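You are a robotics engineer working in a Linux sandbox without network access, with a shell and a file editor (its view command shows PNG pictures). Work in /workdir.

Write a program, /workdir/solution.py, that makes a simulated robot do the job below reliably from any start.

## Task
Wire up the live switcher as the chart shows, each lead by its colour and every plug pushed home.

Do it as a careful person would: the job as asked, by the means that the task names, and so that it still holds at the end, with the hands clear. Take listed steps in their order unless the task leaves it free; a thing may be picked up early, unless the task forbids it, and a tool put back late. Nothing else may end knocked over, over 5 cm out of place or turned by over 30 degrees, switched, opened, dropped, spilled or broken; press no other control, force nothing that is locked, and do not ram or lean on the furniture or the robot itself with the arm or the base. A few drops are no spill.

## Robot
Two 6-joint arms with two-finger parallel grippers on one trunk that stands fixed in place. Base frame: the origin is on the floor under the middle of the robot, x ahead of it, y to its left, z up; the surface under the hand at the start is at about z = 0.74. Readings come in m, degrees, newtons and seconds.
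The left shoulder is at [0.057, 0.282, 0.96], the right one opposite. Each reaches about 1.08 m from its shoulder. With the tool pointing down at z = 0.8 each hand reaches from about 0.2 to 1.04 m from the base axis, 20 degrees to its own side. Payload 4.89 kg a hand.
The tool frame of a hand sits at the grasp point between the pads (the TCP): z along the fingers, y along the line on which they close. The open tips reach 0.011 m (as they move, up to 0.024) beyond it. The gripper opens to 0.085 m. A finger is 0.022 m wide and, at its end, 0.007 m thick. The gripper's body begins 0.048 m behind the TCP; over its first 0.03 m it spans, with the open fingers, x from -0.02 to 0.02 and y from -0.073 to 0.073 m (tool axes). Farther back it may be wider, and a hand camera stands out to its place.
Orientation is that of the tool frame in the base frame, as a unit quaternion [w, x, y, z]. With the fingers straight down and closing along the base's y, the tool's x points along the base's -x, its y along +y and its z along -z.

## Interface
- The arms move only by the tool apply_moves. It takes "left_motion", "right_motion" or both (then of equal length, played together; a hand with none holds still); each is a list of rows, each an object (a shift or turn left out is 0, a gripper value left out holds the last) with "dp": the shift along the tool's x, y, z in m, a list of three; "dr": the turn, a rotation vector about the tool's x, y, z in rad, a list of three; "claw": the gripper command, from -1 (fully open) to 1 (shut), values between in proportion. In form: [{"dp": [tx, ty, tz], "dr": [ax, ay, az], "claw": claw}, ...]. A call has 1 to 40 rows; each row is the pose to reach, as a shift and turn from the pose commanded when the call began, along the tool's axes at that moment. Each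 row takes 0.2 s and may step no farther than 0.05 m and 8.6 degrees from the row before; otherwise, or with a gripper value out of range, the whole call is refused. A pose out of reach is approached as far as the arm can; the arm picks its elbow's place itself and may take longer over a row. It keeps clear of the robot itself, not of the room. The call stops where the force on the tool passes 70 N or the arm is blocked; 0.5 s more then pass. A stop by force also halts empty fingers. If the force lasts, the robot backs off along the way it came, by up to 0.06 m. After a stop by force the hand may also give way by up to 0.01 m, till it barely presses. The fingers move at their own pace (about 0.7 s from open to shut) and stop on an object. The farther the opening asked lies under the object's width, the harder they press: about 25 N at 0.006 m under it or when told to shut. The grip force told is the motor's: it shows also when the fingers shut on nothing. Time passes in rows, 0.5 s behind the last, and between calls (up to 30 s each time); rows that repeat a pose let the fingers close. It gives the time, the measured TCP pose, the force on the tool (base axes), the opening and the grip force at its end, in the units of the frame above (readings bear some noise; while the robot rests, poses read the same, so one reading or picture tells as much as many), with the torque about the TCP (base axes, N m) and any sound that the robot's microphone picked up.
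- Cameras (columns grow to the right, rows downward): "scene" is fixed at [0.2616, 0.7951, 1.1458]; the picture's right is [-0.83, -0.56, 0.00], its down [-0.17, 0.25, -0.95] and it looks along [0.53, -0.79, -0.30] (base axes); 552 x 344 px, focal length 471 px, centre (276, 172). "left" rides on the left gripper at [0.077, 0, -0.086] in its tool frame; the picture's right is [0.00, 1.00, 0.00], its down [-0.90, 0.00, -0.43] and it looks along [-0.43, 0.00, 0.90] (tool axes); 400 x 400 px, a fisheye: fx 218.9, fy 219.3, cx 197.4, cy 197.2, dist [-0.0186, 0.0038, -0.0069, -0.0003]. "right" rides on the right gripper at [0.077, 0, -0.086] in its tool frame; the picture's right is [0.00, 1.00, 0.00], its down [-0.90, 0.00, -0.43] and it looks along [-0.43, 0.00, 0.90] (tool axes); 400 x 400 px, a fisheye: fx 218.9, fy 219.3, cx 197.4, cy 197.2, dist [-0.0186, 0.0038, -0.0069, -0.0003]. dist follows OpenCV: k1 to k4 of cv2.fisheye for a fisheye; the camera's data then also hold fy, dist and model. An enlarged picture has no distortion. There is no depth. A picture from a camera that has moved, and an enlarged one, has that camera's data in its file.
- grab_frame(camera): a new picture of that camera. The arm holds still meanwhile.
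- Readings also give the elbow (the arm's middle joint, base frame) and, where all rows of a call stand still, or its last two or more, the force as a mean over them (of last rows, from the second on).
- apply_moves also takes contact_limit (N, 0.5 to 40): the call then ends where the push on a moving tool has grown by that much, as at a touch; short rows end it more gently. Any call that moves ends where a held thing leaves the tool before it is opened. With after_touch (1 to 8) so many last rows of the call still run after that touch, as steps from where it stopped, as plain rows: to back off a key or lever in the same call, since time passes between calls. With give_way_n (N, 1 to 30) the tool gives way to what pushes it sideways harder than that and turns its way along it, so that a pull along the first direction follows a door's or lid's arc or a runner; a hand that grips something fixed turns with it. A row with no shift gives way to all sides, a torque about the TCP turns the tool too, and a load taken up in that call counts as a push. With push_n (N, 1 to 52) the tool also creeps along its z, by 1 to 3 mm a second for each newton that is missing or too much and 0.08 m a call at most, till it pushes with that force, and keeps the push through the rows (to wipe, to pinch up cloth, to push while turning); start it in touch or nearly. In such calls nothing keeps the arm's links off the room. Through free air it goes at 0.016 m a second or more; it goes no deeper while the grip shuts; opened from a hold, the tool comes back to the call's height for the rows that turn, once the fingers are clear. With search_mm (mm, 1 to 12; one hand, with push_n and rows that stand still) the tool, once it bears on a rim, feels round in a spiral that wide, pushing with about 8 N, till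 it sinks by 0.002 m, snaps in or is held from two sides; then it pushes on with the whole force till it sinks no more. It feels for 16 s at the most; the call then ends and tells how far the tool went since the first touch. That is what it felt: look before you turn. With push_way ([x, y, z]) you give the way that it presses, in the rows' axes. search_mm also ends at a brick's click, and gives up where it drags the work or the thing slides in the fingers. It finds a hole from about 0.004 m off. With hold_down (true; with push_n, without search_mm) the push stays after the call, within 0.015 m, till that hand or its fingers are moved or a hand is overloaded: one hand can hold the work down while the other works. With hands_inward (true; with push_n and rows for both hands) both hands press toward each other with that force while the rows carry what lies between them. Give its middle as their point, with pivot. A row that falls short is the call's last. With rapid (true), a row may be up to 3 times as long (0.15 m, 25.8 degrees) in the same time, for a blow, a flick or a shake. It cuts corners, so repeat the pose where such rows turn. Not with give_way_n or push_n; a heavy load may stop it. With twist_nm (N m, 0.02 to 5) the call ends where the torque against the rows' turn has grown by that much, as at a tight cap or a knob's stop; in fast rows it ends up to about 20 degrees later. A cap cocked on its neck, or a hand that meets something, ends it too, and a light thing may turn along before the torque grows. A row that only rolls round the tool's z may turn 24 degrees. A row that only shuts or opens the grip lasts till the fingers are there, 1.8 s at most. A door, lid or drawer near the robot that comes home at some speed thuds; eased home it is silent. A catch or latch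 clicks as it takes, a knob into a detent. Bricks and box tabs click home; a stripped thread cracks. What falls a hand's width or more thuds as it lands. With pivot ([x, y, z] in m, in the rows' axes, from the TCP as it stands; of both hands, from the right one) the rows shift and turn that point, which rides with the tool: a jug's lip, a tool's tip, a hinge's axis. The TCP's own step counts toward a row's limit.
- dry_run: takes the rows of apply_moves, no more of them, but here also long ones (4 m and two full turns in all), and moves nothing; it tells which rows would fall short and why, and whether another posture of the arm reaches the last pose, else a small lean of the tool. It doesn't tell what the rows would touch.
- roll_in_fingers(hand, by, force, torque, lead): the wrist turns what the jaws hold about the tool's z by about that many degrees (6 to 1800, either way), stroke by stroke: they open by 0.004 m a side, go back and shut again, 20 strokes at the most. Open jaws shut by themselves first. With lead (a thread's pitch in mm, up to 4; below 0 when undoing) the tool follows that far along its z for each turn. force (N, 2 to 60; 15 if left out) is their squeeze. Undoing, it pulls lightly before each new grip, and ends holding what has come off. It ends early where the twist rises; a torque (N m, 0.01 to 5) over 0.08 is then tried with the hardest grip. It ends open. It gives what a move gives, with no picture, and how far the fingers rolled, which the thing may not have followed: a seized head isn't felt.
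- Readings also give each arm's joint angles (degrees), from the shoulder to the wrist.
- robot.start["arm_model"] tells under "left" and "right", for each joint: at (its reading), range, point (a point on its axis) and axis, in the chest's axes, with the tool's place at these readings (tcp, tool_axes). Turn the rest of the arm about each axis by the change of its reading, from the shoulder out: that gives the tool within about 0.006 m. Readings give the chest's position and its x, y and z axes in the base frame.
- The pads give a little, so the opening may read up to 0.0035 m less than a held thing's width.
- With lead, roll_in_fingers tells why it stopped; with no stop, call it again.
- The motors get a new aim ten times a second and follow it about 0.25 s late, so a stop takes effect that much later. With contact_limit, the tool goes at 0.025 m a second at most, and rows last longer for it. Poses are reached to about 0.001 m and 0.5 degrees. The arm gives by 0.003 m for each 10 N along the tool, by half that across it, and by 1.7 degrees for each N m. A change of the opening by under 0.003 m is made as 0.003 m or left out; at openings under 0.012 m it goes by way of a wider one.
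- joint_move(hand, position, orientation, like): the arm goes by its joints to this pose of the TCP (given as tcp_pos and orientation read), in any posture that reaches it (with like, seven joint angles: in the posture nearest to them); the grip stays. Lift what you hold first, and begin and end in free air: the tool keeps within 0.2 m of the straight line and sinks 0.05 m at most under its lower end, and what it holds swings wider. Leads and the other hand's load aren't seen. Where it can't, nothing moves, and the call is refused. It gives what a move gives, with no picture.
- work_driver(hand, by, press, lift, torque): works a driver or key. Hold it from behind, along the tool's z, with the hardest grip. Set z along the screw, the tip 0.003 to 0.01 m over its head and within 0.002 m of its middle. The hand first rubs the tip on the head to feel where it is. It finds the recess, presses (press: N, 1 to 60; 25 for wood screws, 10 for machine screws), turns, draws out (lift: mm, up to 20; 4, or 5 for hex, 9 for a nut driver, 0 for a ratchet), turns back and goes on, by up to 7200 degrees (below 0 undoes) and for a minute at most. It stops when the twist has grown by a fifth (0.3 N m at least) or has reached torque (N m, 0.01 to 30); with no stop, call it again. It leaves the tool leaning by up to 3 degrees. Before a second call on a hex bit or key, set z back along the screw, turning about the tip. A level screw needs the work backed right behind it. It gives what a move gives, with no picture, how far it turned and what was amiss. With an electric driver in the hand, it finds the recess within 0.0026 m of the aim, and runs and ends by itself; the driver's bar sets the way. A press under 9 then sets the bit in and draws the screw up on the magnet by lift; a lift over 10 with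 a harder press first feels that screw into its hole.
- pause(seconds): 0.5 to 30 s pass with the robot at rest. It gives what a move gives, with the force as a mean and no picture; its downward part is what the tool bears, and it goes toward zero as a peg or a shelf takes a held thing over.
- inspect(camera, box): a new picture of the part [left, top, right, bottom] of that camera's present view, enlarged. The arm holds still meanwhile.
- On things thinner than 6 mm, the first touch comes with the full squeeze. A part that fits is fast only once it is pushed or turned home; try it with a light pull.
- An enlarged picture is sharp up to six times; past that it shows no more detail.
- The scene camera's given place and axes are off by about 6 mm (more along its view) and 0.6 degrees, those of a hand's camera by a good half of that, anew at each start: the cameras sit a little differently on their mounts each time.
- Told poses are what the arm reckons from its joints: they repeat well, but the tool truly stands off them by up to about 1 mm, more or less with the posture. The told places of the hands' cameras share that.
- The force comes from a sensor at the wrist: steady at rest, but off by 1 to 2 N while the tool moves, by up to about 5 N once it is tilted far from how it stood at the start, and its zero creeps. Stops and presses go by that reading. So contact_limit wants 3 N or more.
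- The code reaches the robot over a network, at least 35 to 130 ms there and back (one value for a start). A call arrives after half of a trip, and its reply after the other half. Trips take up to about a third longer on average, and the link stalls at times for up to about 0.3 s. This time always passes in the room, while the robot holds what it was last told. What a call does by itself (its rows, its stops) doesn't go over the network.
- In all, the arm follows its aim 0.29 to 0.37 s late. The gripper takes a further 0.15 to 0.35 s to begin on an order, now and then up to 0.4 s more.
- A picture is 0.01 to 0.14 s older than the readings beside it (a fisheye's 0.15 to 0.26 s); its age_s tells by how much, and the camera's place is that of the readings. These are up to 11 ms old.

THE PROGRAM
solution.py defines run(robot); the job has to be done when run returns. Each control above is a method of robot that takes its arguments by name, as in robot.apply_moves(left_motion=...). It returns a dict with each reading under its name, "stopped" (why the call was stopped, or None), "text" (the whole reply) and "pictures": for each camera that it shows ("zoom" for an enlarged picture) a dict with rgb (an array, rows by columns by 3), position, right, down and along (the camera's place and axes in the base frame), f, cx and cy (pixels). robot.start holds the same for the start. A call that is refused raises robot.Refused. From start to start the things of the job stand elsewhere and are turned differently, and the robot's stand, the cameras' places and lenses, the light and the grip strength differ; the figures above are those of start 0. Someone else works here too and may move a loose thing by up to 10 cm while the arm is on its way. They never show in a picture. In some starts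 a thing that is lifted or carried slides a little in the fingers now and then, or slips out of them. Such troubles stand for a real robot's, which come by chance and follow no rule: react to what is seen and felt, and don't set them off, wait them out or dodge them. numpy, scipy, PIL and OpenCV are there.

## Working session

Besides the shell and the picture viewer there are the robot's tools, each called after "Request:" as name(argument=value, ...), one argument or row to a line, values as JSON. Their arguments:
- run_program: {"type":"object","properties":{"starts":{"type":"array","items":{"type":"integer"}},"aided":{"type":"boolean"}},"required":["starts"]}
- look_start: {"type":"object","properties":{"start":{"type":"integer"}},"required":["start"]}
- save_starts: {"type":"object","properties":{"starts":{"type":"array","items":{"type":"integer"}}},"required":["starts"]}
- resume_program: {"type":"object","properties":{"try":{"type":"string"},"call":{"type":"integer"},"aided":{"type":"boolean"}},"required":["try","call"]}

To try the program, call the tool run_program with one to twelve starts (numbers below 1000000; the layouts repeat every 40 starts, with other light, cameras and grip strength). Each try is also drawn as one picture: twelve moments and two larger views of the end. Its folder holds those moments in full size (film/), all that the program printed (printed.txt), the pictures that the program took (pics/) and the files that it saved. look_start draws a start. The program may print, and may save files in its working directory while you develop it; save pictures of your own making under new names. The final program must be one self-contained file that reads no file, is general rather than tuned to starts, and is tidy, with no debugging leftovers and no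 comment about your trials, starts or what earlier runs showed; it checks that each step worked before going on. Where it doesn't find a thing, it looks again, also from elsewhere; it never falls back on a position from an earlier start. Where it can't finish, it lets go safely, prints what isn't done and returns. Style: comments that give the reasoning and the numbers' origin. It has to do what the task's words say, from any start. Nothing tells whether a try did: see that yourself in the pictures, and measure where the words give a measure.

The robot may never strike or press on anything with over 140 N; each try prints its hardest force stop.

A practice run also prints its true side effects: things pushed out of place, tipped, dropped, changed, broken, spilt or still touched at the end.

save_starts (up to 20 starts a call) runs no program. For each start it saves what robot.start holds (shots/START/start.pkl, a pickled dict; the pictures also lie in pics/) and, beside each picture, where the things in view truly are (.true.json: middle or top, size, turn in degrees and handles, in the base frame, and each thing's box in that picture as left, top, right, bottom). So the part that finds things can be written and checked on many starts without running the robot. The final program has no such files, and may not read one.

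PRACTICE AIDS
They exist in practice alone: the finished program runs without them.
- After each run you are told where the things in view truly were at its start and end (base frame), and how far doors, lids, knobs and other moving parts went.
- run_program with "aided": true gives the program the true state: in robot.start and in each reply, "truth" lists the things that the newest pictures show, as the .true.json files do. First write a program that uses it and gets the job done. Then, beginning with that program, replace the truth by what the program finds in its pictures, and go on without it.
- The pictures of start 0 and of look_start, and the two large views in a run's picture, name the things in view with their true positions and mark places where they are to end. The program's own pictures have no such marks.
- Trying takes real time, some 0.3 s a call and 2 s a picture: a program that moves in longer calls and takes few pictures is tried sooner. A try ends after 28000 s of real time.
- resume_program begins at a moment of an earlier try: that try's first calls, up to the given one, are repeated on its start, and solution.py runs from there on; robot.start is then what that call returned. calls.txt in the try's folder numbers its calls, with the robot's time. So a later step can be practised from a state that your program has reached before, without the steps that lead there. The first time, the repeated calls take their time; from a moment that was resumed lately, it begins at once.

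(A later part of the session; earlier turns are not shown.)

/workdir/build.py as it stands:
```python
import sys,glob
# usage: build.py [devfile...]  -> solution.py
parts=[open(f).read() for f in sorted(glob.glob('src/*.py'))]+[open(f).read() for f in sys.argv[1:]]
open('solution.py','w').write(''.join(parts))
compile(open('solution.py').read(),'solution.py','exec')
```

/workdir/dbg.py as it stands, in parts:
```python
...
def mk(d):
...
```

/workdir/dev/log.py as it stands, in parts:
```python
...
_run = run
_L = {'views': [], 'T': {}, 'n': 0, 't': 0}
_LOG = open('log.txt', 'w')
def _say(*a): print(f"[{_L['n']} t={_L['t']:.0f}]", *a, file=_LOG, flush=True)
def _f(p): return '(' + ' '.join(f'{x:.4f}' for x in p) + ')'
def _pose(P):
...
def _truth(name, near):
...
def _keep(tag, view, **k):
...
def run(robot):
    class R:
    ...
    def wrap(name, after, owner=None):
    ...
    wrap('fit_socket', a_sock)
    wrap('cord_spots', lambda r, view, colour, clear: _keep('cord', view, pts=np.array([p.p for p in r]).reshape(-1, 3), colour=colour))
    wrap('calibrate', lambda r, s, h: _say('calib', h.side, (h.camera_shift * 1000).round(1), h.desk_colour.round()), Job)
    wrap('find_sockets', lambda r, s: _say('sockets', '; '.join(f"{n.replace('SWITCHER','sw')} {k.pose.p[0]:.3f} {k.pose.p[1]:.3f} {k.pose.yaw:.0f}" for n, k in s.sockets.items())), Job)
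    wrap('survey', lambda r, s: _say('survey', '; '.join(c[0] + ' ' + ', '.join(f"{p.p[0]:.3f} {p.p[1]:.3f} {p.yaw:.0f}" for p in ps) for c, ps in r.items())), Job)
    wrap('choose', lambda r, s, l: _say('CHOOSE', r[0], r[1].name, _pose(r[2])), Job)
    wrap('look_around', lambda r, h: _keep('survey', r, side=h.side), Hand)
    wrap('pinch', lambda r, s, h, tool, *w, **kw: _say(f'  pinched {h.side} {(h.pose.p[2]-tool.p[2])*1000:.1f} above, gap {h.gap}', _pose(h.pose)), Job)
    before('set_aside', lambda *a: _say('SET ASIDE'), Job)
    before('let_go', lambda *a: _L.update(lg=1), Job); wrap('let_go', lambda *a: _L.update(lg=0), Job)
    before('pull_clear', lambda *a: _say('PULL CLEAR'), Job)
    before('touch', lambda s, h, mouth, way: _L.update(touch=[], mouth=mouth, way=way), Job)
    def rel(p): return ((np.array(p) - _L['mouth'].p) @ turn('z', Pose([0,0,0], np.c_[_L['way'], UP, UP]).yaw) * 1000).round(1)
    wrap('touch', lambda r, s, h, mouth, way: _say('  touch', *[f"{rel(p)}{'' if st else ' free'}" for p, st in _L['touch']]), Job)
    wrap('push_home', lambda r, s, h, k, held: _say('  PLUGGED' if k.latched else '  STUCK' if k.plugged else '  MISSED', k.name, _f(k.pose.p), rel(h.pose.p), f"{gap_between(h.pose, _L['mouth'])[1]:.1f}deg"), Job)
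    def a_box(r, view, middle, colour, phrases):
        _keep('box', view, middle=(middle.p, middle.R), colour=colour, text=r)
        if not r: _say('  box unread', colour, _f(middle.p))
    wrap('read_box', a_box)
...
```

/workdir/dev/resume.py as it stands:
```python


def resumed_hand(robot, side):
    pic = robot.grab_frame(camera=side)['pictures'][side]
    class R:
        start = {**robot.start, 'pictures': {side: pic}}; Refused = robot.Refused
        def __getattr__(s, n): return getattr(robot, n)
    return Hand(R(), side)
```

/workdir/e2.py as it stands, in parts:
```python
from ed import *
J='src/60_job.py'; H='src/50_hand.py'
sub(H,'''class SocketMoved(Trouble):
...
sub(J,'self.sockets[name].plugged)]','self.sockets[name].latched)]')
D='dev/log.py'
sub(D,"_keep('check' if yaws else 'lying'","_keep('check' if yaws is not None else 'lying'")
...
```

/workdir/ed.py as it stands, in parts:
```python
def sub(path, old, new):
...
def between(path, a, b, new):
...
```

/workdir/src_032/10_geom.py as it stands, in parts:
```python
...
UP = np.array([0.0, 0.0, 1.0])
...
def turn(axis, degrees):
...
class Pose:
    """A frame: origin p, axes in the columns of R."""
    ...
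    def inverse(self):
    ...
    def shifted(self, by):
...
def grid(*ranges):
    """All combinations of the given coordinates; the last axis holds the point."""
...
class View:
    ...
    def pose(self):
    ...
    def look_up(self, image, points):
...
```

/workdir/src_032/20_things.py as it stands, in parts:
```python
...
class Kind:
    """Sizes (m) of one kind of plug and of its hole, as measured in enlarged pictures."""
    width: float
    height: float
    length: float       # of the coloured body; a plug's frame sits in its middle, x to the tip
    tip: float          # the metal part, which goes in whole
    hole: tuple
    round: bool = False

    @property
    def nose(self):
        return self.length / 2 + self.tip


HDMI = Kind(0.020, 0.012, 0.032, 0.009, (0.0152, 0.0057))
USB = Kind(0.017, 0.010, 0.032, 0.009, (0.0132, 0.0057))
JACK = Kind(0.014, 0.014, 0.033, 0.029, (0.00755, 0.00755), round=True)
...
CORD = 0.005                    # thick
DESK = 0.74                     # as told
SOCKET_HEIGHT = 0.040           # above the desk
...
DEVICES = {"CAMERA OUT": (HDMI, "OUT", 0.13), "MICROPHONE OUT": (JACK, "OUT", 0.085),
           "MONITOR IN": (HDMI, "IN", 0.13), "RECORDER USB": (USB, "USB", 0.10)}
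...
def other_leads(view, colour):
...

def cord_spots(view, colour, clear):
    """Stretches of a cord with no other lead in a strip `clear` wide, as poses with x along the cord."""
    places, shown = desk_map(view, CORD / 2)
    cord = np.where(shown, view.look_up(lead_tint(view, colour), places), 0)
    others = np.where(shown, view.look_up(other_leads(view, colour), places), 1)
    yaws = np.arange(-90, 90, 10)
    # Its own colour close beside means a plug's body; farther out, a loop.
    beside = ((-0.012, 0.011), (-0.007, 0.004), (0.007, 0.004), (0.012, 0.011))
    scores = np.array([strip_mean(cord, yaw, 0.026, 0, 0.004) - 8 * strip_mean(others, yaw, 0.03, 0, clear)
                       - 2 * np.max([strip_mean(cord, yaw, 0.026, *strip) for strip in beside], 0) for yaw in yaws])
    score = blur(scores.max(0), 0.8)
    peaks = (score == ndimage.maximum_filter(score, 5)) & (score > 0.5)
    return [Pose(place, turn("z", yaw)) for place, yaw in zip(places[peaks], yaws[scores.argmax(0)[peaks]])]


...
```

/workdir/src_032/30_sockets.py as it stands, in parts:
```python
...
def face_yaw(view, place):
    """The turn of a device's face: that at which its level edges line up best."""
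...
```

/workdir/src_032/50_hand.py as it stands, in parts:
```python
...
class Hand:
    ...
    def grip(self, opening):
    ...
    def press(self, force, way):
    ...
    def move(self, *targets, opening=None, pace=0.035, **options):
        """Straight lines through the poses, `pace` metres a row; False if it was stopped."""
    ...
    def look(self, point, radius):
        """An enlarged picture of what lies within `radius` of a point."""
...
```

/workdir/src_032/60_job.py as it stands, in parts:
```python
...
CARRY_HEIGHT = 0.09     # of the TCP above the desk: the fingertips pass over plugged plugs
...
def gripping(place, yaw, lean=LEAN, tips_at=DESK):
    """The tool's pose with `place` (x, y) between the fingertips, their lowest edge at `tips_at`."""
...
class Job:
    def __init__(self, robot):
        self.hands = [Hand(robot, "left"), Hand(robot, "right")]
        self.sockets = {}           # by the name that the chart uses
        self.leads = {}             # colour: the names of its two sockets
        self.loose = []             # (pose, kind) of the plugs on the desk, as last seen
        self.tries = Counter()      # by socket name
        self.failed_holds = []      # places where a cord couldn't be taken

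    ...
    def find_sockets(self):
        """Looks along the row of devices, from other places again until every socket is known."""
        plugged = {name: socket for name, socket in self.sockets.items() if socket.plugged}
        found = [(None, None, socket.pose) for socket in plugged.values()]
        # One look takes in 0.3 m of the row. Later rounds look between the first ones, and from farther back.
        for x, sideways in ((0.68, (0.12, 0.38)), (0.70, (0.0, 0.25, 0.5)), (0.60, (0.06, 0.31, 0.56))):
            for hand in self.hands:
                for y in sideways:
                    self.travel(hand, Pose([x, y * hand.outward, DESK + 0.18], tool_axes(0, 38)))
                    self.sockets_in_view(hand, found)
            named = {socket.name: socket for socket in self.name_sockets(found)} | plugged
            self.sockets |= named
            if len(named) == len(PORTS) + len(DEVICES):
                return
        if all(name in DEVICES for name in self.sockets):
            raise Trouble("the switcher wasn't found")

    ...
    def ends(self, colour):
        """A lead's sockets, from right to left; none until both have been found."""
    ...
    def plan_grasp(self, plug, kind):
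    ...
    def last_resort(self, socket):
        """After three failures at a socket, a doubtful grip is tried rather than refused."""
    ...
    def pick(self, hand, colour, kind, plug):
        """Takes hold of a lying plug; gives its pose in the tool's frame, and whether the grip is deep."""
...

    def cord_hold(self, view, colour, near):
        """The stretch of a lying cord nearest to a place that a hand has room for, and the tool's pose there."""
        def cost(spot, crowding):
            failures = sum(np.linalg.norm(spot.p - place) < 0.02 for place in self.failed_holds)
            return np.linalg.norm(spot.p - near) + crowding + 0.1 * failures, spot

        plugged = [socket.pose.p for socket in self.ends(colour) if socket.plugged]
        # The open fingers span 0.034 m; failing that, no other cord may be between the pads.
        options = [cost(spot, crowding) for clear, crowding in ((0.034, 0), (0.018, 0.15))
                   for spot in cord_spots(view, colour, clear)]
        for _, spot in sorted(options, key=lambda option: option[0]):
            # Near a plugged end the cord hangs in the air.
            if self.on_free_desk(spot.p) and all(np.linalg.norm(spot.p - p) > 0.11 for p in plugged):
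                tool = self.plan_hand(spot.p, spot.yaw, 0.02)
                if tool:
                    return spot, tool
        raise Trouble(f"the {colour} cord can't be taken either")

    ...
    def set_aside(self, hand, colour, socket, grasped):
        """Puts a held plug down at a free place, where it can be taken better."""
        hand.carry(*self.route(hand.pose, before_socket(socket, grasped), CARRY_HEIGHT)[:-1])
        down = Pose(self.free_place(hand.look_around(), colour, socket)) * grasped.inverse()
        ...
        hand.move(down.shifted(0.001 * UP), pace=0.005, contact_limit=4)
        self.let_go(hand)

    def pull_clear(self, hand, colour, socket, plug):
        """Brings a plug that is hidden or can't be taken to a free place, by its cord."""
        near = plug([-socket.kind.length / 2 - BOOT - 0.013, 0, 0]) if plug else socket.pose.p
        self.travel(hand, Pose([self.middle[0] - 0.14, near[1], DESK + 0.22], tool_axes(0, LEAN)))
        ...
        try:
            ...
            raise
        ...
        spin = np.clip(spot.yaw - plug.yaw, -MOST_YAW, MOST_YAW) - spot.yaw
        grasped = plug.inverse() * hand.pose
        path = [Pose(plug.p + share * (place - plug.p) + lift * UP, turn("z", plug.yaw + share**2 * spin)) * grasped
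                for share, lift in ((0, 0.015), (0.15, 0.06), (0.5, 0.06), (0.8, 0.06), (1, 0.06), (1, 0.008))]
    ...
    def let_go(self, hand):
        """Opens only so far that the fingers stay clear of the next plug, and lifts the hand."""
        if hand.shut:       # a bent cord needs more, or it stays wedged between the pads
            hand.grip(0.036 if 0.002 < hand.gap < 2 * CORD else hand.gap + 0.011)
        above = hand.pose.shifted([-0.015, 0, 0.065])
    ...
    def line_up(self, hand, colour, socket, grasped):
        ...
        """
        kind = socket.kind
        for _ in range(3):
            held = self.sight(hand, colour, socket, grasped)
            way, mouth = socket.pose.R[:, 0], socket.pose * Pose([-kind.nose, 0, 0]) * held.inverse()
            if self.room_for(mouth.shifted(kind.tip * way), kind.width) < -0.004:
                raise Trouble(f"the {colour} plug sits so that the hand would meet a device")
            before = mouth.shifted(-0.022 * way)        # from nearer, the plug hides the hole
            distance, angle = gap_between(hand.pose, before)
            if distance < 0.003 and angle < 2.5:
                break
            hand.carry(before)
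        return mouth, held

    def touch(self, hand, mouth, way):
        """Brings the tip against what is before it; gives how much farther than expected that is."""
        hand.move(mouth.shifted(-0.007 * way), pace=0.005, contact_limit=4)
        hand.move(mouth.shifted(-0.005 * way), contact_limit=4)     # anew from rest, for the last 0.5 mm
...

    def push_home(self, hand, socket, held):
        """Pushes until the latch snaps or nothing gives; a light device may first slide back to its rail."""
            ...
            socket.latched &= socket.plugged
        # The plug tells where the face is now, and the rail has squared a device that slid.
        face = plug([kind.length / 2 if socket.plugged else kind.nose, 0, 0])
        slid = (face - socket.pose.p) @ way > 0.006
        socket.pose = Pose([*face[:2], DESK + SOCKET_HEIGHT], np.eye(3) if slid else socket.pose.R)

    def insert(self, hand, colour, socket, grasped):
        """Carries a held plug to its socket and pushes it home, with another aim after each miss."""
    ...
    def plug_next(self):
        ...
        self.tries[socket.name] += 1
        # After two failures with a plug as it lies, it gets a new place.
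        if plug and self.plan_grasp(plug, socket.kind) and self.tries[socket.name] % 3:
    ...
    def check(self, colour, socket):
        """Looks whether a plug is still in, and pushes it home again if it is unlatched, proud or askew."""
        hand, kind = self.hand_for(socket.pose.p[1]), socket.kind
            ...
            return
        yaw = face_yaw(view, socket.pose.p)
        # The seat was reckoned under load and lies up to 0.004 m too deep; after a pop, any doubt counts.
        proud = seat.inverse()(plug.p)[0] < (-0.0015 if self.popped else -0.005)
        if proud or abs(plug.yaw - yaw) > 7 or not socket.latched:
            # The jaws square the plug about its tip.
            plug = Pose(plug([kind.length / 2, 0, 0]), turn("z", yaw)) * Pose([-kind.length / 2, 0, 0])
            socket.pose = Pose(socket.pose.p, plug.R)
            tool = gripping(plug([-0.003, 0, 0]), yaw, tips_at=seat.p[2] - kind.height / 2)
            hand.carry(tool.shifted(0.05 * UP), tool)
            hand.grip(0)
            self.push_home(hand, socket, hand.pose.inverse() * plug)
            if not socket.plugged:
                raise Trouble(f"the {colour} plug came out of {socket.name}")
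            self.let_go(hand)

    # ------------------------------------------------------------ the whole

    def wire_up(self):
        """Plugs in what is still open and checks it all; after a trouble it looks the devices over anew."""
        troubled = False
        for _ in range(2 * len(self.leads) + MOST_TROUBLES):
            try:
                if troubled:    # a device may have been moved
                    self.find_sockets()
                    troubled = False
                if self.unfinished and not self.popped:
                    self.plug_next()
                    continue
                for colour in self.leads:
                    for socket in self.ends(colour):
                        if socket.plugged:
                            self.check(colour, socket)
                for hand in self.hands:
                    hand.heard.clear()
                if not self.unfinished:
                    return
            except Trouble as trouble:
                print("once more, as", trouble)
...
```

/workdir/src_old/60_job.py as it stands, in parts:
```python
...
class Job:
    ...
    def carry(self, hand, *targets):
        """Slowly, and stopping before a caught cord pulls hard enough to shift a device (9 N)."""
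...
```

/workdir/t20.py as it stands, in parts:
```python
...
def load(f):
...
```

Request:
resume_program(
  try="034_start39",
  call=246,
  aided=true,
)

```text
start 39: the program ran to its end; ended at 436 s after 18 calls; force stops 0; side effects: none; picture: runs/036_start39/film.png
truly, at the start (base frame, m): yellow lead middle [0.671, 0.304, 0.743]; yellow plug middle [0.737, 0.506, 0.746], turned -85.0 degrees; yellow plug middle [0.792, 0.124, 0.746], turned -80.0 degrees; green lead middle [0.658, 0.299, 0.747]; green plug middle [0.748, 0.384, 0.747], turned -104.0 degrees; green plug middle [0.725, 0.2, 0.747], turned -87.0 degrees; blue lead middle [0.601, -0.118, 0.742]; blue plug middle [0.737, 0.052, 0.746], turned -102.0 degrees; blue plug middle [0.656, -0.33, 0.746], turned -102.0 degrees; orange lead middle [0.68, -0.182, 0.743]; orange plug middle [0.733, -0.07, 0.745], turned -83.0 degrees; orange plug middle [0.758, -0.279, 0.745], turned -83.0 degrees; recorder middle [0.867, -0.119, 0.775], turned -92.0 degrees; monitor middle [0.919, -0.27, 0.842], turned -90.0 degrees; desk microphone middle [0.906, 0.279, 0.872], turned -84.0 degrees; remote camera middle [0.92, 0.415, 0.817], turned -90.0 degrees
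truly, at the end (base frame, m): yellow lead middle [0.701, 0.164, 0.756]; yellow plug middle [0.704, 0.398, 0.746], turned -47.0 degrees; yellow plug middle [0.829, 0.057, 0.777], turned -87.0 degrees; green lead middle [0.728, 0.275, 0.757]; green plug middle [0.75, 0.401, 0.747], turned -66.0 degrees; green plug middle [0.845, 0.185, 0.78], turned -90.0 degrees; blue lead middle [0.646, -0.137, 0.75]; blue plug middle [0.834, 0.017, 0.78], turned -91.0 degrees; blue plug middle [0.655, -0.33, 0.746], turned -101.0 degrees; orange lead middle [0.718, -0.055, 0.77]; orange plug middle [0.834, -0.025, 0.78], turned -91.0 degrees; orange plug middle [0.763, -0.117, 0.78], turned -87.0 degrees; recorder middle [0.849, -0.118, 0.775], turned -92.0 degrees; monitor middle [0.919, -0.27, 0.842], turned -90.0 degrees; desk microphone middle [0.906, 0.279, 0.872], turned -84.0 degrees; remote camera middle [0.92, 0.415, 0.817], turned -90.0 degrees
start [0.7801, -0.1158, 0.8025] [-11.7, 0.4, 0.7] {'snap'} None
press [0.7962, -0.1171, 0.8024] [-7.3, -0.6, -2.4] {'snap'} None
relax [0.7961, -0.1171, 0.8022] [-1.5, -0.5, -3.9] {'snap'} None
pull [0.7878, -0.1167, 0.8021] [4.5, -1.6, -4.2] {'snap'} None
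pull [0.7771, -0.1164, 0.8021] [4.6, -0.6, -4.3] {'snap'} None
pull [0.7671, -0.1156, 0.8021] [5.0, -1.0, -4.2] {'snap'} None
pull [0.7572, -0.1156, 0.8023] [5.5, -0.7, -4.5] {'snap'} None
up [0.74, -0.1149, 0.8827] [-0.1, -0.5, -0.8] {'snap'} None
```

```bash
cd /workdir && cat > dev/exp2.py <<'E'


def run(robot):
    hand = resumed_hand(robot, "left"); way = np.array([1.0, 0, 0])
    def say(tag):
        r = robot.pause(seconds=0.6)
        t = robot.grab_frame(camera='left').get('truth', [])
        y = [(x['centre'], x['yaw'], x['tilt']) for x in t if x['name'] == 'yellow plug' and x['centre'][1] < 0.2]
        print(tag, r['left_tcp_pos'], r['left_wrist_force'], r['left_torque'], r['left_finger_gap'], hand.heard, str(hand.stopped)[:20], y)
    say('start')
    hand.look(hand.pose.p + [0.01, 0, -0.02], 0.04)
    hand.press(1, way); say('relax')
    for lim in (5, 8, 10, 12):
        ok = hand.move(hand.pose.shifted(-0.015 * way), pace=0.001, contact_limit=lim); say(f'pull {lim}')
        if ok: break
    hand.look(hand.pose.p + [0.01, 0, -0.02], 0.04)
E
python3 build.py dev/resume.py dev/exp2.py
```

```text
(no output)
```

Request:
resume_program(
  try="034_start39",
  call=360,
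  aided=true,
)

```text
start 39: the program ran to its end; ended at 673 s after 11 calls; force stops 0; side effects: none; picture: runs/037_start39/film.png
truly, at the start (base frame, m): yellow lead middle [0.671, 0.304, 0.743]; yellow plug middle [0.737, 0.506, 0.746], turned -85.0 degrees; yellow plug middle [0.792, 0.124, 0.746], turned -80.0 degrees; green lead middle [0.658, 0.299, 0.747]; green plug middle [0.748, 0.384, 0.747], turned -104.0 degrees; green plug middle [0.725, 0.2, 0.747], turned -87.0 degrees; blue lead middle [0.601, -0.118, 0.742]; blue plug middle [0.737, 0.052, 0.746], turned -102.0 degrees; blue plug middle [0.656, -0.33, 0.746], turned -102.0 degrees; orange lead middle [0.68, -0.182, 0.743]; orange plug middle [0.733, -0.07, 0.745], turned -83.0 degrees; orange plug middle [0.758, -0.279, 0.745], turned -83.0 degrees; recorder middle [0.867, -0.119, 0.775], turned -92.0 degrees; monitor middle [0.919, -0.27, 0.842], turned -90.0 degrees; desk microphone middle [0.906, 0.279, 0.872], turned -84.0 degrees; remote camera middle [0.92, 0.415, 0.817], turned -90.0 degrees
truly, at the end (base frame, m): yellow lead middle [0.729, 0.213, 0.75]; yellow plug middle [0.825, 0.412, 0.746], turned -81.0 degrees; yellow plug middle [0.813, 0.078, 0.749], turned -101.0 degrees; green lead middle [0.748, 0.222, 0.761]; green plug middle [0.842, 0.273, 0.78], turned -85.0 degrees; green plug middle [0.845, 0.184, 0.78], turned -90.0 degrees; blue lead middle [0.707, -0.124, 0.757]; blue plug middle [0.834, 0.017, 0.78], turned -91.0 degrees; blue plug middle [0.833, -0.27, 0.78], turned -90.0 degrees; orange lead middle [0.726, -0.055, 0.769]; orange plug middle [0.834, -0.025, 0.78], turned -91.0 degrees; orange plug middle [0.785, -0.116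, 0.78], turned -91.0 degrees; switcher middle [0.921, 0.08, 0.78], turned -90.0 degrees; recorder middle [0.871, -0.119, 0.775], turned -92.0 degrees; desk microphone middle [0.917, 0.28, 0.872], turned -85.0 degrees; wiring chart middle [1.117, 0.014, 0.873], turned -90.0 degrees
start [0.8359, 0.0579, 0.7993] [-33.2, 4.3, 4.8] [0.2, 0.61, 0.19] 0.0 set() None [([0.813, 0.078, 0.749], -101.0, 90)]
relax [0.835, 0.058, 0.7998] [-4.6, -0.4, 0.5] [0.18, 0.26, 0.1] 0.0 set() None [([0.813, 0.078, 0.749], -101.0, 90)]
pull 5 [0.8208, 0.0583, 0.7999] [1.1, -1.4, -0.4] [0.22, 0.14, 0.08] 0.0 set() None [([0.813, 0.078, 0.749], -101.0, 90)]
```

```bash
cd /workdir && python3 - <<'E'
import glob,re,collections,numpy as np
S=collections.defaultdict(list)
for f in sorted(glob.glob('runs/02[5-9]*/log.txt')+glob.glob('runs/03[0-4]*/log.txt')):
    for l in open(f):
        m=re.search(r'check (\w+) (\d\.\d+) \[\s*(\S+)\s+(\S+)\s+(\S+?)\s*\] plug (\S+) face (\S+)',l)
        if m and float(m.group(2))>.55: S[m.group(1)].append((float(m.group(3)),float(m.group(4)),float(m.group(5)),float(m.group(6))-float(m.group(7)),f.split('/')[1]))
for c,v in S.items():
    a=np.array([x[:4] for x in v]); print(c,len(v),'x pct',np.percentile(a[:,0],[0,2,10,50,90,100]).round(1),'z',np.percentile(a[:,2],[0,5,50,95,100]).round(1),'yaw',np.percentile(abs(a[:,3]),[50,90,98,100]).round(1))
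    print('   ',[(x[0],round(x[3]),x[4]) for x in sorted(v)[:6]])
E
python3 sv.py 032_start12013 check
```

```text
yellow 121 x pct [-8.2 -2.8 -0.5  0.4  1.1  1.8] z [-1.9 -1.6 -0.9  0.2  0.6] yaw [ 0.2  0.6  1.9 18.5]
    [(-8.2, -9, '034_start39'), (-5.8, 18, '034_start36'), (-3.8, 1, '027_start10010'), (-1.4, 0, '027_start2008'), (-1.0, 0, '026_start50'), (-0.8, 0, '026_start59')]
orange 122 x pct [-2.5 -1.5 -0.9  0.   0.7  1.7] z [-1.3 -1.  -0.3  0.8  1.3] yaw [0.6 1.2 1.5 2.8]
    [(-2.5, -1, '031_start2008'), (-1.8, 1, '027_start4021'), (-1.5, -1, '026_start59'), (-1.4, 0, '032_start12019'), (-1.3, -1, '027_start10010'), (-1.2, 1, '026_start61')]
green 124 x pct [-8.1 -3.5 -2.  -0.1  1.1  1.9] z [-1.3 -1.  -0.4  0.6  1.5] yaw [0.5 1.  1.3 1.5]
    [(-8.1, 0, '027_start10010'), (-5.2, 1, '032_start12013'), (-3.8, 1, '026_start50'), (-3.2, 1, '025_start43'), (-2.7, 1, '027_start2008'), (-2.6, 1, '031_start2008')]
blue 124 x pct [-2.9 -0.9 -0.4  0.5  1.2  1.8] z [-1.6 -1.3 -0.5  0.7  1.2] yaw [0.3 0.8 4.3 6.4]
    [(-2.9, 0, '031_start10010'), (-1.2, 0, '026_start50'), (-0.9, -6, '027_start5025'), (-0.8, 0, '027_start10010'), (-0.8, -1, '034_start39'), (-0.6, -1, '026_start61')]
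8
```

View /workdir/v/a.png

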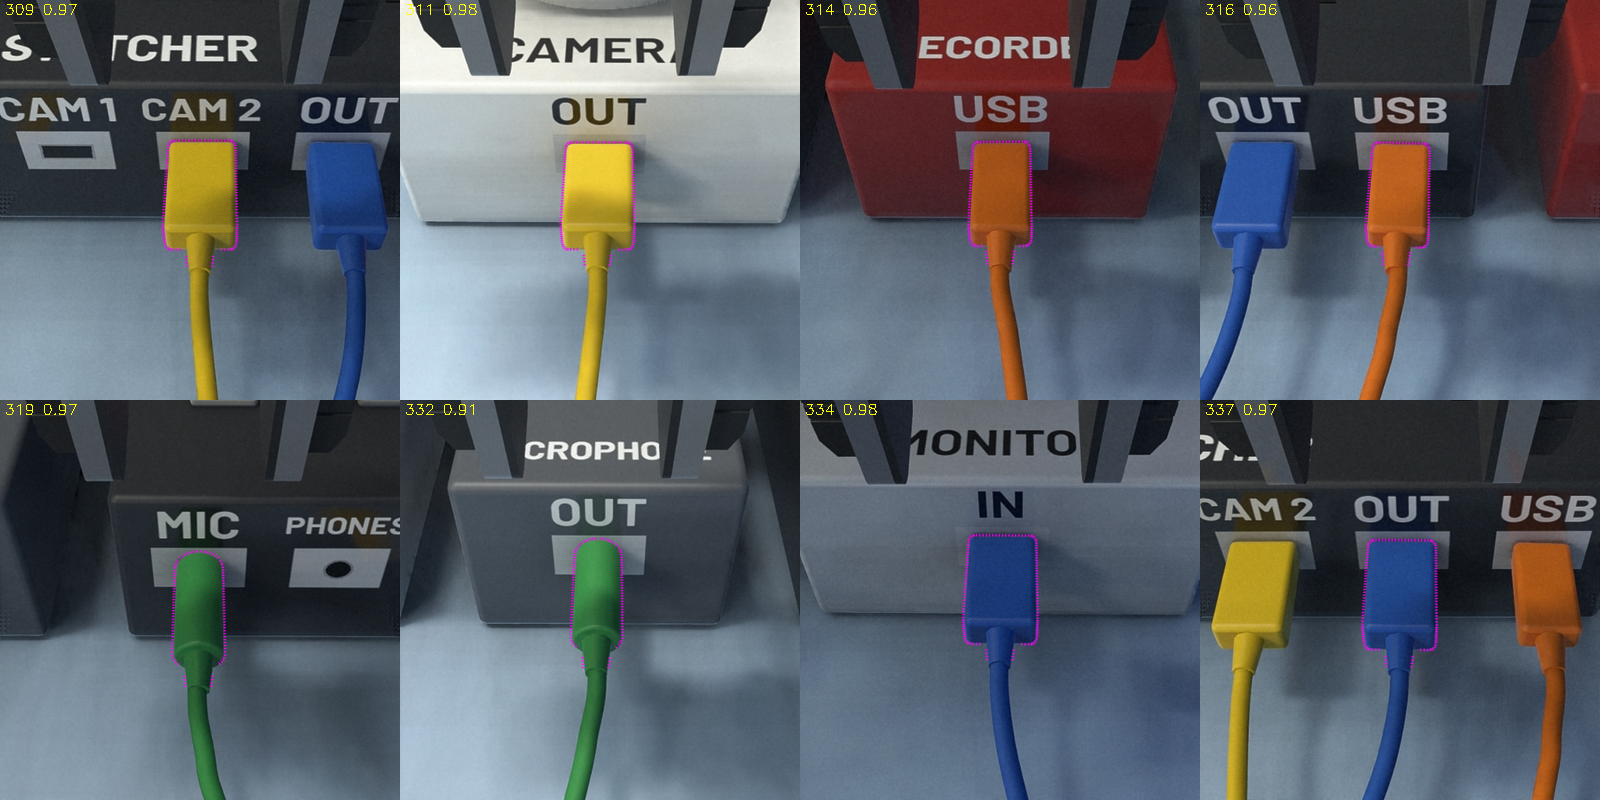

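```bash
cd /workdir && cat > e40.py <<'E'
from ed import sub, between
J='src/60_job.py'; T='src/20_things.py'

sub(T, '''def cord_spots(view, colour, clear):''', '''def covered_length(view, colour, kind, plug):
    """How much of a plug's length, body and metal tip, is hidden by other leads."""
    along = np.arange(-kind.length / 2, kind.nose - 0.004, 0.001)
    points = grid(along, [-0.3 * kind.width, 0, 0.3 * kind.width], [0.3 * kind.height])
    points[along > kind.length / 2 - 0.004, :, 1:] = 0      # of the thin tip, only the middle line
    return 0.001 * view.look_up(other_leads(view, colour), plug(points)).max(1).sum()


def cord_spots(view, colour, clear):''')

sub(J, '''        self.failed_holds = []''', '''        self.slid = Counter()       # by socket name: how far its device has gone under the pushes
        self.failed_holds = []''')

sub(J, '''    def cord_hold(self, view, colour, near):''', '''    def lift_free(self, hand, colour, kind, grasped):
        """Lifts a held plug. If another cord comes up on it, puts it back and gives False.

        Such a cord would be carried to the socket and prise its own plug out.
        """
        lying = hand.pose
        hand.carry(Pose([*lying.p[:2], DESK + CARRY_HEIGHT], lying.R))
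        view = hand.look(hand.pose(grasped([0.01, 0, 0])), 0.04)
        if covered_length(view, colour, kind, hand.pose * grasped) < CORD / 2:
            return True
        hand.move(lying, pace=0.005, contact_limit=4)
        self.let_go(hand)
        return False

    def cord_hold(self, view, colour, near):''')

sub(J, '''    def pull_clear(self, hand, colour, socket, plug):
        """Brings a plug that is hidden or can't be taken to a free place, by its cord."""''',
'''    def pull_clear(self, hand, colour, socket, plug, back=0.0):
        """Brings a plug that is hidden or can't be taken to a free place, by its cord.

        It is first drawn `back` by so much, out from under what lies on it.
        """''')
sub(J, '''        grasped = plug.inverse() * hand.pose
        path = [Pose(plug.p + share * (place - plug.p) + lift * UP,''', '''        grasped, start = plug.inverse() * hand.pose, plug([-back, 0, 0])
        path = [Pose(start + share * (place - start) + lift * UP,''')
sub(J, "hand.grip(0.036 if 0.002 < hand.gap < 2 * CORD else", "hand.grip(0.036 if hand.gap < 2 * CORD else")

between(J, '    def push_home(self', '    def insert(self', '''    def sticks(self, hand, way):
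        """A light pull tells whether a held plug's tip is in; a harder one would drag the device along."""
        hand.press(1, way)
        return not hand.move(hand.pose.shifted(-0.01 * way), pace=0.001, contact_limit=5)

    def push_home(self, hand, socket, held):
        """Pushes until the latch snaps or nothing gives; a light device may first slide back to its rail."""
        way, kind = socket.pose.R[:, 0], socket.kind
        hand.heard -= {"snap"}
        for force in (20, 26, 32, 32, 32, 32):      # push fits take 30 N at most
            before = hand.pose.p
            hand.press(force, way)
            if "snap" in hand.heard or (force > 30 and (hand.pose.p - before) @ way < 0.001):
                break
        plug, snapped = hand.pose * held, "snap" in hand.heard
        socket.plugged = snapped or self.sticks(hand, way)
        # The plug tells where the face is now. Without a snap, it is home only if it has its old depth.
        face = plug([kind.length / 2 if socket.plugged else kind.nose, 0, 0])
        deeper = (face - socket.pose.p) @ way
        socket.latched = snapped or (socket.latched and socket.plugged and deeper > -0.003)
        if not socket.latched:
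            face -= min(deeper, 0) * way
        socket.pose = Pose([*face[:2], DESK + SOCKET_HEIGHT], socket.pose.R)
        if deeper > 0.006 and socket.name in DEVICES:       # more than the pads give: the device has slid
            self.slid[socket.name] += deeper
            socket.pose.R = np.eye(3)                       # and the rail has squared it
        if socket.latched and self.slid[socket.name] > 0.04:    # nothing may end 0.05 m out of place
            self.draw_back(hand, socket, way)

    def draw_back(self, hand, socket, way):
        """Draws a device back to where it stood by its plug, whose latch holds more than that takes."""
        hand.press(1, way)
        before = hand.pose
        hand.move(before.shifted(-self.slid.pop(socket.name) * way), pace=0.002, contact_limit=15)
        socket.pose = socket.pose.shifted(hand.pose.p - before.p)

''')

sub(J, '''                self.let_go(hand)
                if not socket.latched:      # it has slid in the fingers, so it needs a new grip
                    self.check(colour, socket)
                return
''', '''                self.let_go(hand)
                return
''')

between(J, '        # After two failures with a plug as it lies', '    @property\n    def popped', '''        kind = socket.kind
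        # After two failures with a plug as it lies, it gets a new place.
        if not (plug and self.plan_grasp(plug, kind) and self.tries[socket.name] % 3):
            self.pull_clear(hand, colour, socket, plug)
            return
        grasped, deep = self.pick(hand, colour, kind, plug)
        if not self.lift_free(hand, colour, kind, grasped):
            self.pull_clear(hand, colour, socket, plug, back=kind.length + kind.tip + 0.01)
        elif not deep and not self.last_resort(socket):     # held by its top, it would tip under the push
            self.set_aside(hand, colour, socket, grasped)
        else:
            self.insert(hand, colour, socket, grasped)
            if not socket.latched:      # it has slid in the fingers, so it needs a new grip
                self.check(colour, socket)

''')

between(J, '        yaw = face_yaw(view, socket.pose.p)', '    # ------------------------------------------------------------ the whole', '''        yaw = face_yaw(view, socket.pose.p)
        # A seated plug is seen within 0.002 m and 2 degrees of where it was left.
        if not socket.latched or seat.inverse()(plug.p)[0] < -0.002 or abs(plug.yaw - yaw) > 5:
            socket.pose = Pose(socket.pose.p, turn("z", yaw))
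            self.reseat(hand, colour, socket, plug)

    def reseat(self, hand, colour, socket, plug):
        """Squares a plug about its tip and pushes it home; a jammed one is drawn out and put in anew."""
        kind, way = socket.kind, socket.pose.R[:, 0]
        front = socket.pose([socket.pose.inverse()(plug([kind.length / 2, 0, 0]))[0], 0, 0])
        front[:2] = plug([kind.length / 2, 0, 0])[:2]
        square = Pose(front, socket.pose.R) * Pose([-kind.length / 2, 0, 0])
        tool = gripping(square([-0.003, 0, 0]), square.yaw, tips_at=square.p[2] - kind.height / 2)
        round_it = tool.shifted((plug.p - square.p) * [1, 1, 0])
        hand.carry(round_it.shifted(0.05 * UP), round_it)
        hand.move(tool, pace=0.002, contact_limit=8)
        hand.grip(0)
        held = hand.pose.inverse() * square
        self.push_home(hand, socket, held)
        if socket.plugged and not socket.latched:
            hand.move(hand.pose.shifted(-0.012 * way), pace=0.001, contact_limit=15)
            socket.plugged = self.sticks(hand, way)
            if socket.plugged:      # the device came along, or the plug is only half out
                self.push_home(hand, socket, held)
        if socket.plugged:
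            self.let_go(hand)
        else:
            hand.carry(hand.pose.shifted(-kind.tip * way))
            self.insert(hand, colour, socket, held)

''')
sub(J, '''        front = socket.pose([socket.pose.inverse()(plug([kind.length / 2, 0, 0]))[0], 0, 0])
        front[:2] = plug([kind.length / 2, 0, 0])[:2]
''', '''        front = [*plug([kind.length / 2, 0, 0])[:2], DESK + SOCKET_HEIGHT]
''')
sub(J, '''"""Looks whether a plug is still in, and pushes it home again if it is unlatched, proud or askew."""''','''"""Looks whether a plug is still in, and seats it again if it is unlatched, proud or askew."""''')
L='dev/log.py'
sub(L, "    before('set_aside',", '''    def a_cov(r, view, colour, kind, plug):
        _keep('lift', view, kind=names[kind], pose=(plug.p, plug.R), share=r * 100, colour=colour)
        if r > 0.0005: _say(f'  COVERED {r*1000:.1f}')
    wrap('covered_length', a_cov)
    before('reseat', lambda s, h, c, k, p: _say('RESEAT', k.name, _pose(p), _truth(c + ' plug', p.p)), Job)
    wrap('draw_back', lambda r, s, h, k, w: _say('DRAWN BACK', k.name, _f(k.pose.p), h.stopped), Job)
    before('set_aside',''')
sub(L, "before('pull_clear', lambda *a: _say('PULL CLEAR'), Job)", "before('pull_clear', lambda *a, **k: _say('PULL CLEAR', k), Job)")
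sub(L, "_L = {'views': [], 'T': {}, 'n': 0, 't': 0}", "_L = {'views': [], 'T': {}, 'n': 0, 't': 0}")
E
cat ed.py; python3 e40.py && python3 build.py dev/log.py && sed -n '/def plug_next/,/the whole/p' src/60_job.py; cat > scan_caught.py <<'E'
from dbg import *
import glob,pickle,sys
K={'HDMI':HDMI,'USB':USB,'JACK':JACK}; out=[]
for f in sorted(glob.glob('runs/02[5-9]*/views.pkl')+glob.glob('runs/03[0-4]*/views.pkl')):
    V=pickle.load(open(f,'rb')); last=-9
    for t,n,d,k in V:
        if t!='held': continue
        first=n-last>5; last=n
        if not first: continue
        v=mk(d); kind=K[k['kind']]; P=Pose(*k['tool'])*Pose(*k['expected'])
        out.append((round(1000*float(covered_length(v,k['colour'],kind,P)),1),f.split('/')[1],n,k['colour'],round(float(k['share']),2)))
out.sort(reverse=True); print(len(out)); [print(o) for o in out[:20]]
E
python3 scan_caught.py
```

```text
def sub(path, old, new):
    s=open(path).read(); assert s.count(old)==1,(path,s.count(old),old[:60]); open(path,'w').write(s.replace(old,new))
def between(path, a, b, new):
    s=open(path).read(); i=s.index(a); j=s.index(b,i) if b else len(s); open(path,'w').write(s[:i]+new+s[j:])
    def plug_next(self):
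        """Surveys the desk anew, since each cord moves its neighbours, and deals with one plug."""
        pairs = list(self.pair_up(self.survey()))
        self.loose = [(plug, socket.kind) for _, socket, plug in pairs if plug]
        colour, socket, plug = self.choose(pairs)
        self.loose = [(other, kind) for other, kind in self.loose if other is not plug]
        hand = self.hand_for(np.mean([pose.p[1] for pose in (socket.pose, plug) if pose]))
        self.tries[socket.name] += 1
        kind = socket.kind
        # After two failures with a plug as it lies, it gets a new place.
        if not (plug and self.plan_grasp(plug, kind) and self.tries[socket.name] % 3):
            self.pull_clear(hand, colour, socket, plug)
            return
        grasped, deep = self.pick(hand, colour, kind, plug)
        if not self.lift_free(hand, colour, kind, grasped):
            self.pull_clear(hand, colour, socket, plug, back=kind.length + kind.tip + 0.01)
        elif not deep and not self.last_resort(socket):     # held by its top, it would tip under the push
            self.set_aside(hand, colour, socket, grasped)
        else:
            self.insert(hand, colour, socket, grasped)
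            if not socket.latched:      # it has slid in the fingers, so it needs a new grip
                self.check(colour, socket)

    @property
    def popped(self):
        """A plug pops when it is pulled out of its latch."""
        return any("pop" in hand.heard for hand in self.hands)

    def check(self, colour, socket):
        """Looks whether a plug is still in, and seats it again if it is unlatched, proud or askew."""
        hand, kind = self.hand_for(socket.pose.p[1]), socket.kind
        seat = socket.pose * Pose([-kind.length / 2, 0, 0])
        for aside in (0.0, 0.04):
            self.travel(hand, gripping(seat([-0.02, aside, 0]), seat.yaw, tips_at=DESK + 0.11), kind.width + PLAY)
            view = hand.look(seat.p, 0.055)
            plug, share = max((find_plug(view, colour, kind, seat([-out, 0, 0]), seat.yaw + np.array([-10, 0, 10]))
                               for out in ([0] if socket.latched else [0, 0.02])), key=lambda fit: fit[1])
            if share > 0.55:
                break
        else:
            if not socket.latched or fit_socket(view, kind, socket.pose, 0.012)[1] > 0.6:
                socket.plugged = socket.latched = False
            return
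        yaw = face_yaw(view, socket.pose.p)
        # A seated plug is seen within 0.002 m and 2 degrees of where it was left.
        if not socket.latched or seat.inverse()(plug.p)[0] < -0.002 or abs(plug.yaw - yaw) > 5:
            socket.pose = Pose(socket.pose.p, turn("z", yaw))
            self.reseat(hand, colour, socket, plug)

    def reseat(self, hand, colour, socket, plug):
        """Squares a plug about its tip and pushes it home; a jammed one is drawn out and put in anew."""
        kind, way = socket.kind, socket.pose.R[:, 0]
        front = [*plug([kind.length / 2, 0, 0])[:2], DESK + SOCKET_HEIGHT]
        square = Pose(front, socket.pose.R) * Pose([-kind.length / 2, 0, 0])
        tool = gripping(square([-0.003, 0, 0]), square.yaw, tips_at=square.p[2] - kind.height / 2)
        round_it = tool.shifted((plug.p - square.p) * [1, 1, 0])
        hand.carry(round_it.shifted(0.05 * UP), round_it)
        hand.move(tool, pace=0.002, contact_limit=8)
        hand.grip(0)
        held = hand.pose.inverse() * square
        self.push_home(hand, socket, held)
        if socket.plugged and not socket.latched:
            hand.move(hand.pose.shifted(-0.012 * way), pace=0.001, contact_limit=15)
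            socket.plugged = self.sticks(hand, way)
            if socket.plugged:      # the device came along, or the plug is only half out
                self.push_home(hand, socket, held)
        if socket.plugged:
            self.let_go(hand)
        else:
            hand.carry(hand.pose.shifted(-kind.tip * way))
            self.insert(hand, colour, socket, held)

    # ------------------------------------------------------------ the whole
480
(30.3, '034_start39', 204, 'blue', 0.82)
(30.1, '034_start36', 161, 'blue', 0.82)
(15.8, '031_start48', 159, 'green', 0.48)
(9.1, '026_start48', 156, 'green', 0.52)
(8.0, '031_start48', 199, 'green', 0.86)
(8.0, '026_start48', 195, 'green', 0.76)
(7.7, '031_start8', 207, 'green', 0.9)
(7.1, '031_start2008', 265, 'green', 0.83)
(6.4, '031_start8', 164, 'green', 0.52)
(0.0, '034_start39', 338, 'yellow', 0.96)
(0.0, '034_start39', 313, 'blue', 0.92)
(0.0, '034_start39', 286, 'green', 1.0)
(0.0, '034_start39', 237, 'orange', 0.95)
(0.0, '034_start39', 171, 'yellow', 0.95)
(0.0, '034_start39', 95, 'green', 0.88)
(0.0, '034_start39', 62, 'orange', 0.86)
(0.0, '034_start37', 277, 'yellow', 0.92)
(0.0, '034_start37', 252, 'blue', 0.96)
(0.0, '034_start37', 222, 'green', 0.95)
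(0.0, '034_start37', 193, 'orange', 0.92)
```

```bash
cd /workdir && cat > e41.py <<'E'
from ed import sub, between
J='src/60_job.py'
sub(J,'''    def lift_free(self, hand, colour, kind, grasped):''','''    def lift_free(self, hand, colour, socket, grasped):''')
sub(J,'''        if covered_length(view, colour, kind, hand.pose * grasped) < CORD / 2:''','''        if covered_length(view, colour, socket.kind, hand.pose * grasped) < CORD / 2 or self.last_resort(socket):''')
sub(J,"self.lift_free(hand, colour, kind, grasped)","self.lift_free(hand, colour, socket, grasped)")
sub(J,'''        if not socket.latched:
            face -= min(deeper, 0) * way
        socket.pose = Pose([*face[:2], DESK + SOCKET_HEIGHT], socket.pose.R)
        if deeper > 0.006 and socket.name in DEVICES:       # more than the pads give: the device has slid
            self.slid[socket.name] += deeper
            socket.pose.R = np.eye(3)                       # and the rail has squared it
        if socket.latched and self.slid[socket.name] > 0.04:    # nothing may end 0.05 m out of place
''','''        if deeper < 0 and not socket.latched:
            return
        slid = abs(deeper) > 0.006 and socket.name in DEVICES       # more than the pads give
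        self.slid[socket.name] += slid * deeper
        socket.pose = Pose([*face[:2], DESK + SOCKET_HEIGHT], np.eye(3) if slid else socket.pose.R)
        if socket.latched and self.slid[socket.name] > 0.04:        # nothing may end 0.05 m out of place
''')
sub(J,'''        # The plug tells where the face is now. Without a snap, it is home only if it has its old depth.
''','''        # The plug tells where the face is now, and the rail has squared a device that slid.
        # Without a snap, a plug is home only if it was so before and has come as deep again.
''')
sub(J,'''                for colour in self.leads:
                    for socket in self.ends(colour):
                        if socket.plugged:
                            self.check(colour, socket)
                for hand in self.hands:
                    hand.heard.clear()
                if not self.unfinished:
                    return
''','''                for hand in self.hands:
                    hand.heard.clear()
                for colour in self.leads:
                    for socket in self.ends(colour):
                        if socket.plugged:
                            self.check(colour, socket)
                if not self.unfinished and not self.popped:
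                    return
''')
sub(J,'''        self.tries[socket.name] += 1
        kind = socket.kind
        # After two failures with a plug as it lies, it gets a new place.
        if not (plug and self.plan_grasp(plug, kind) and self.tries[socket.name] % 3):''','''        kind = socket.kind
        self.tries[socket.name] += 1
        # After two failures with a plug as it lies, it gets a new place.
        if not (plug and self.plan_grasp(plug, kind) and self.tries[socket.name] % 3):''')
E
python3 e41.py && cat dev/fault.py | head -60; cat > dev/pry.py <<'E'


# ---- development only: prises plugs crooked after they have gone home
_PRY = {"SWITCHER CAM 2": (0.005, 10, 0), "SWITCHER OUT": (0.003, 0, 14), "SWITCHER USB": (0.004, -8, 0),
        "SWITCHER MIC": (0.008, 0, 0), "MONITOR IN": (0.005, 8, -8), "CAMERA OUT": (0.003, 12, 0),
        "RECORDER USB": (0.002, 0, -12), "MICROPHONE OUT": (0.004, 4, 0)}
_push = Job.push_home
def _pry(self, hand, socket, held):
    _push(self, hand, socket, held)
    if socket.latched and socket.name in _PRY:
        out, pitch, yaw = _PRY.pop(socket.name)
        hand.press(1, socket.pose.R[:, 0])
        goal = socket.pose * Pose([-out, 0, 0], turn("z", yaw) @ turn("y", -pitch)) * socket.pose.inverse() * hand.pose
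        hand.move(goal, pace=0.001, contact_limit=30)
        _say('PRIED', socket.name, hand.heard & {'pop'}, hand.stopped)
Job.push_home = _pry
E
python3 build.py dev/log.py
```

```text
# ---- development only: spoil the first attempt at some sockets
_seen = Counter()
_push_home = Job.push_home
_touch = Job.touch
_press = Hand.press
_F = {'weak': False, 'off': 0, 'n': 0}
_insert = Job.insert
def _ins(self, hand, colour, socket, grasped):
    _seen[socket.name] += 1
    first = _seen[socket.name] == 1
    _F['weak'] = first and socket.name in ('SWITCHER MIC', 'CAMERA OUT', 'SWITCHER USB')
    _F['off'] = 0.0035 if first and socket.name in ('MICROPHONE OUT', 'SWITCHER CAM 2', 'RECORDER USB') else 0
    _F['n'] = 0
    return _insert(self, hand, colour, socket, grasped)
Job.insert = _ins
def _ph(self, hand, socket, held):
    try: return _push_home(self, hand, socket, held)
    finally: _F['weak'] = False
Job.push_home = _ph
def _pr(self, force, way): return _press(self, min(force, 7) if _F['weak'] else force, way)
Hand.press = _pr
def _to(self, hand, mouth, way):
    _F['n'] += 1
    if _F['n'] == 2 and _F['off']: mouth = mouth.shifted(-_F['off'] * UP)
    return _touch(self, hand, mouth, way)
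Job.touch = _to
```

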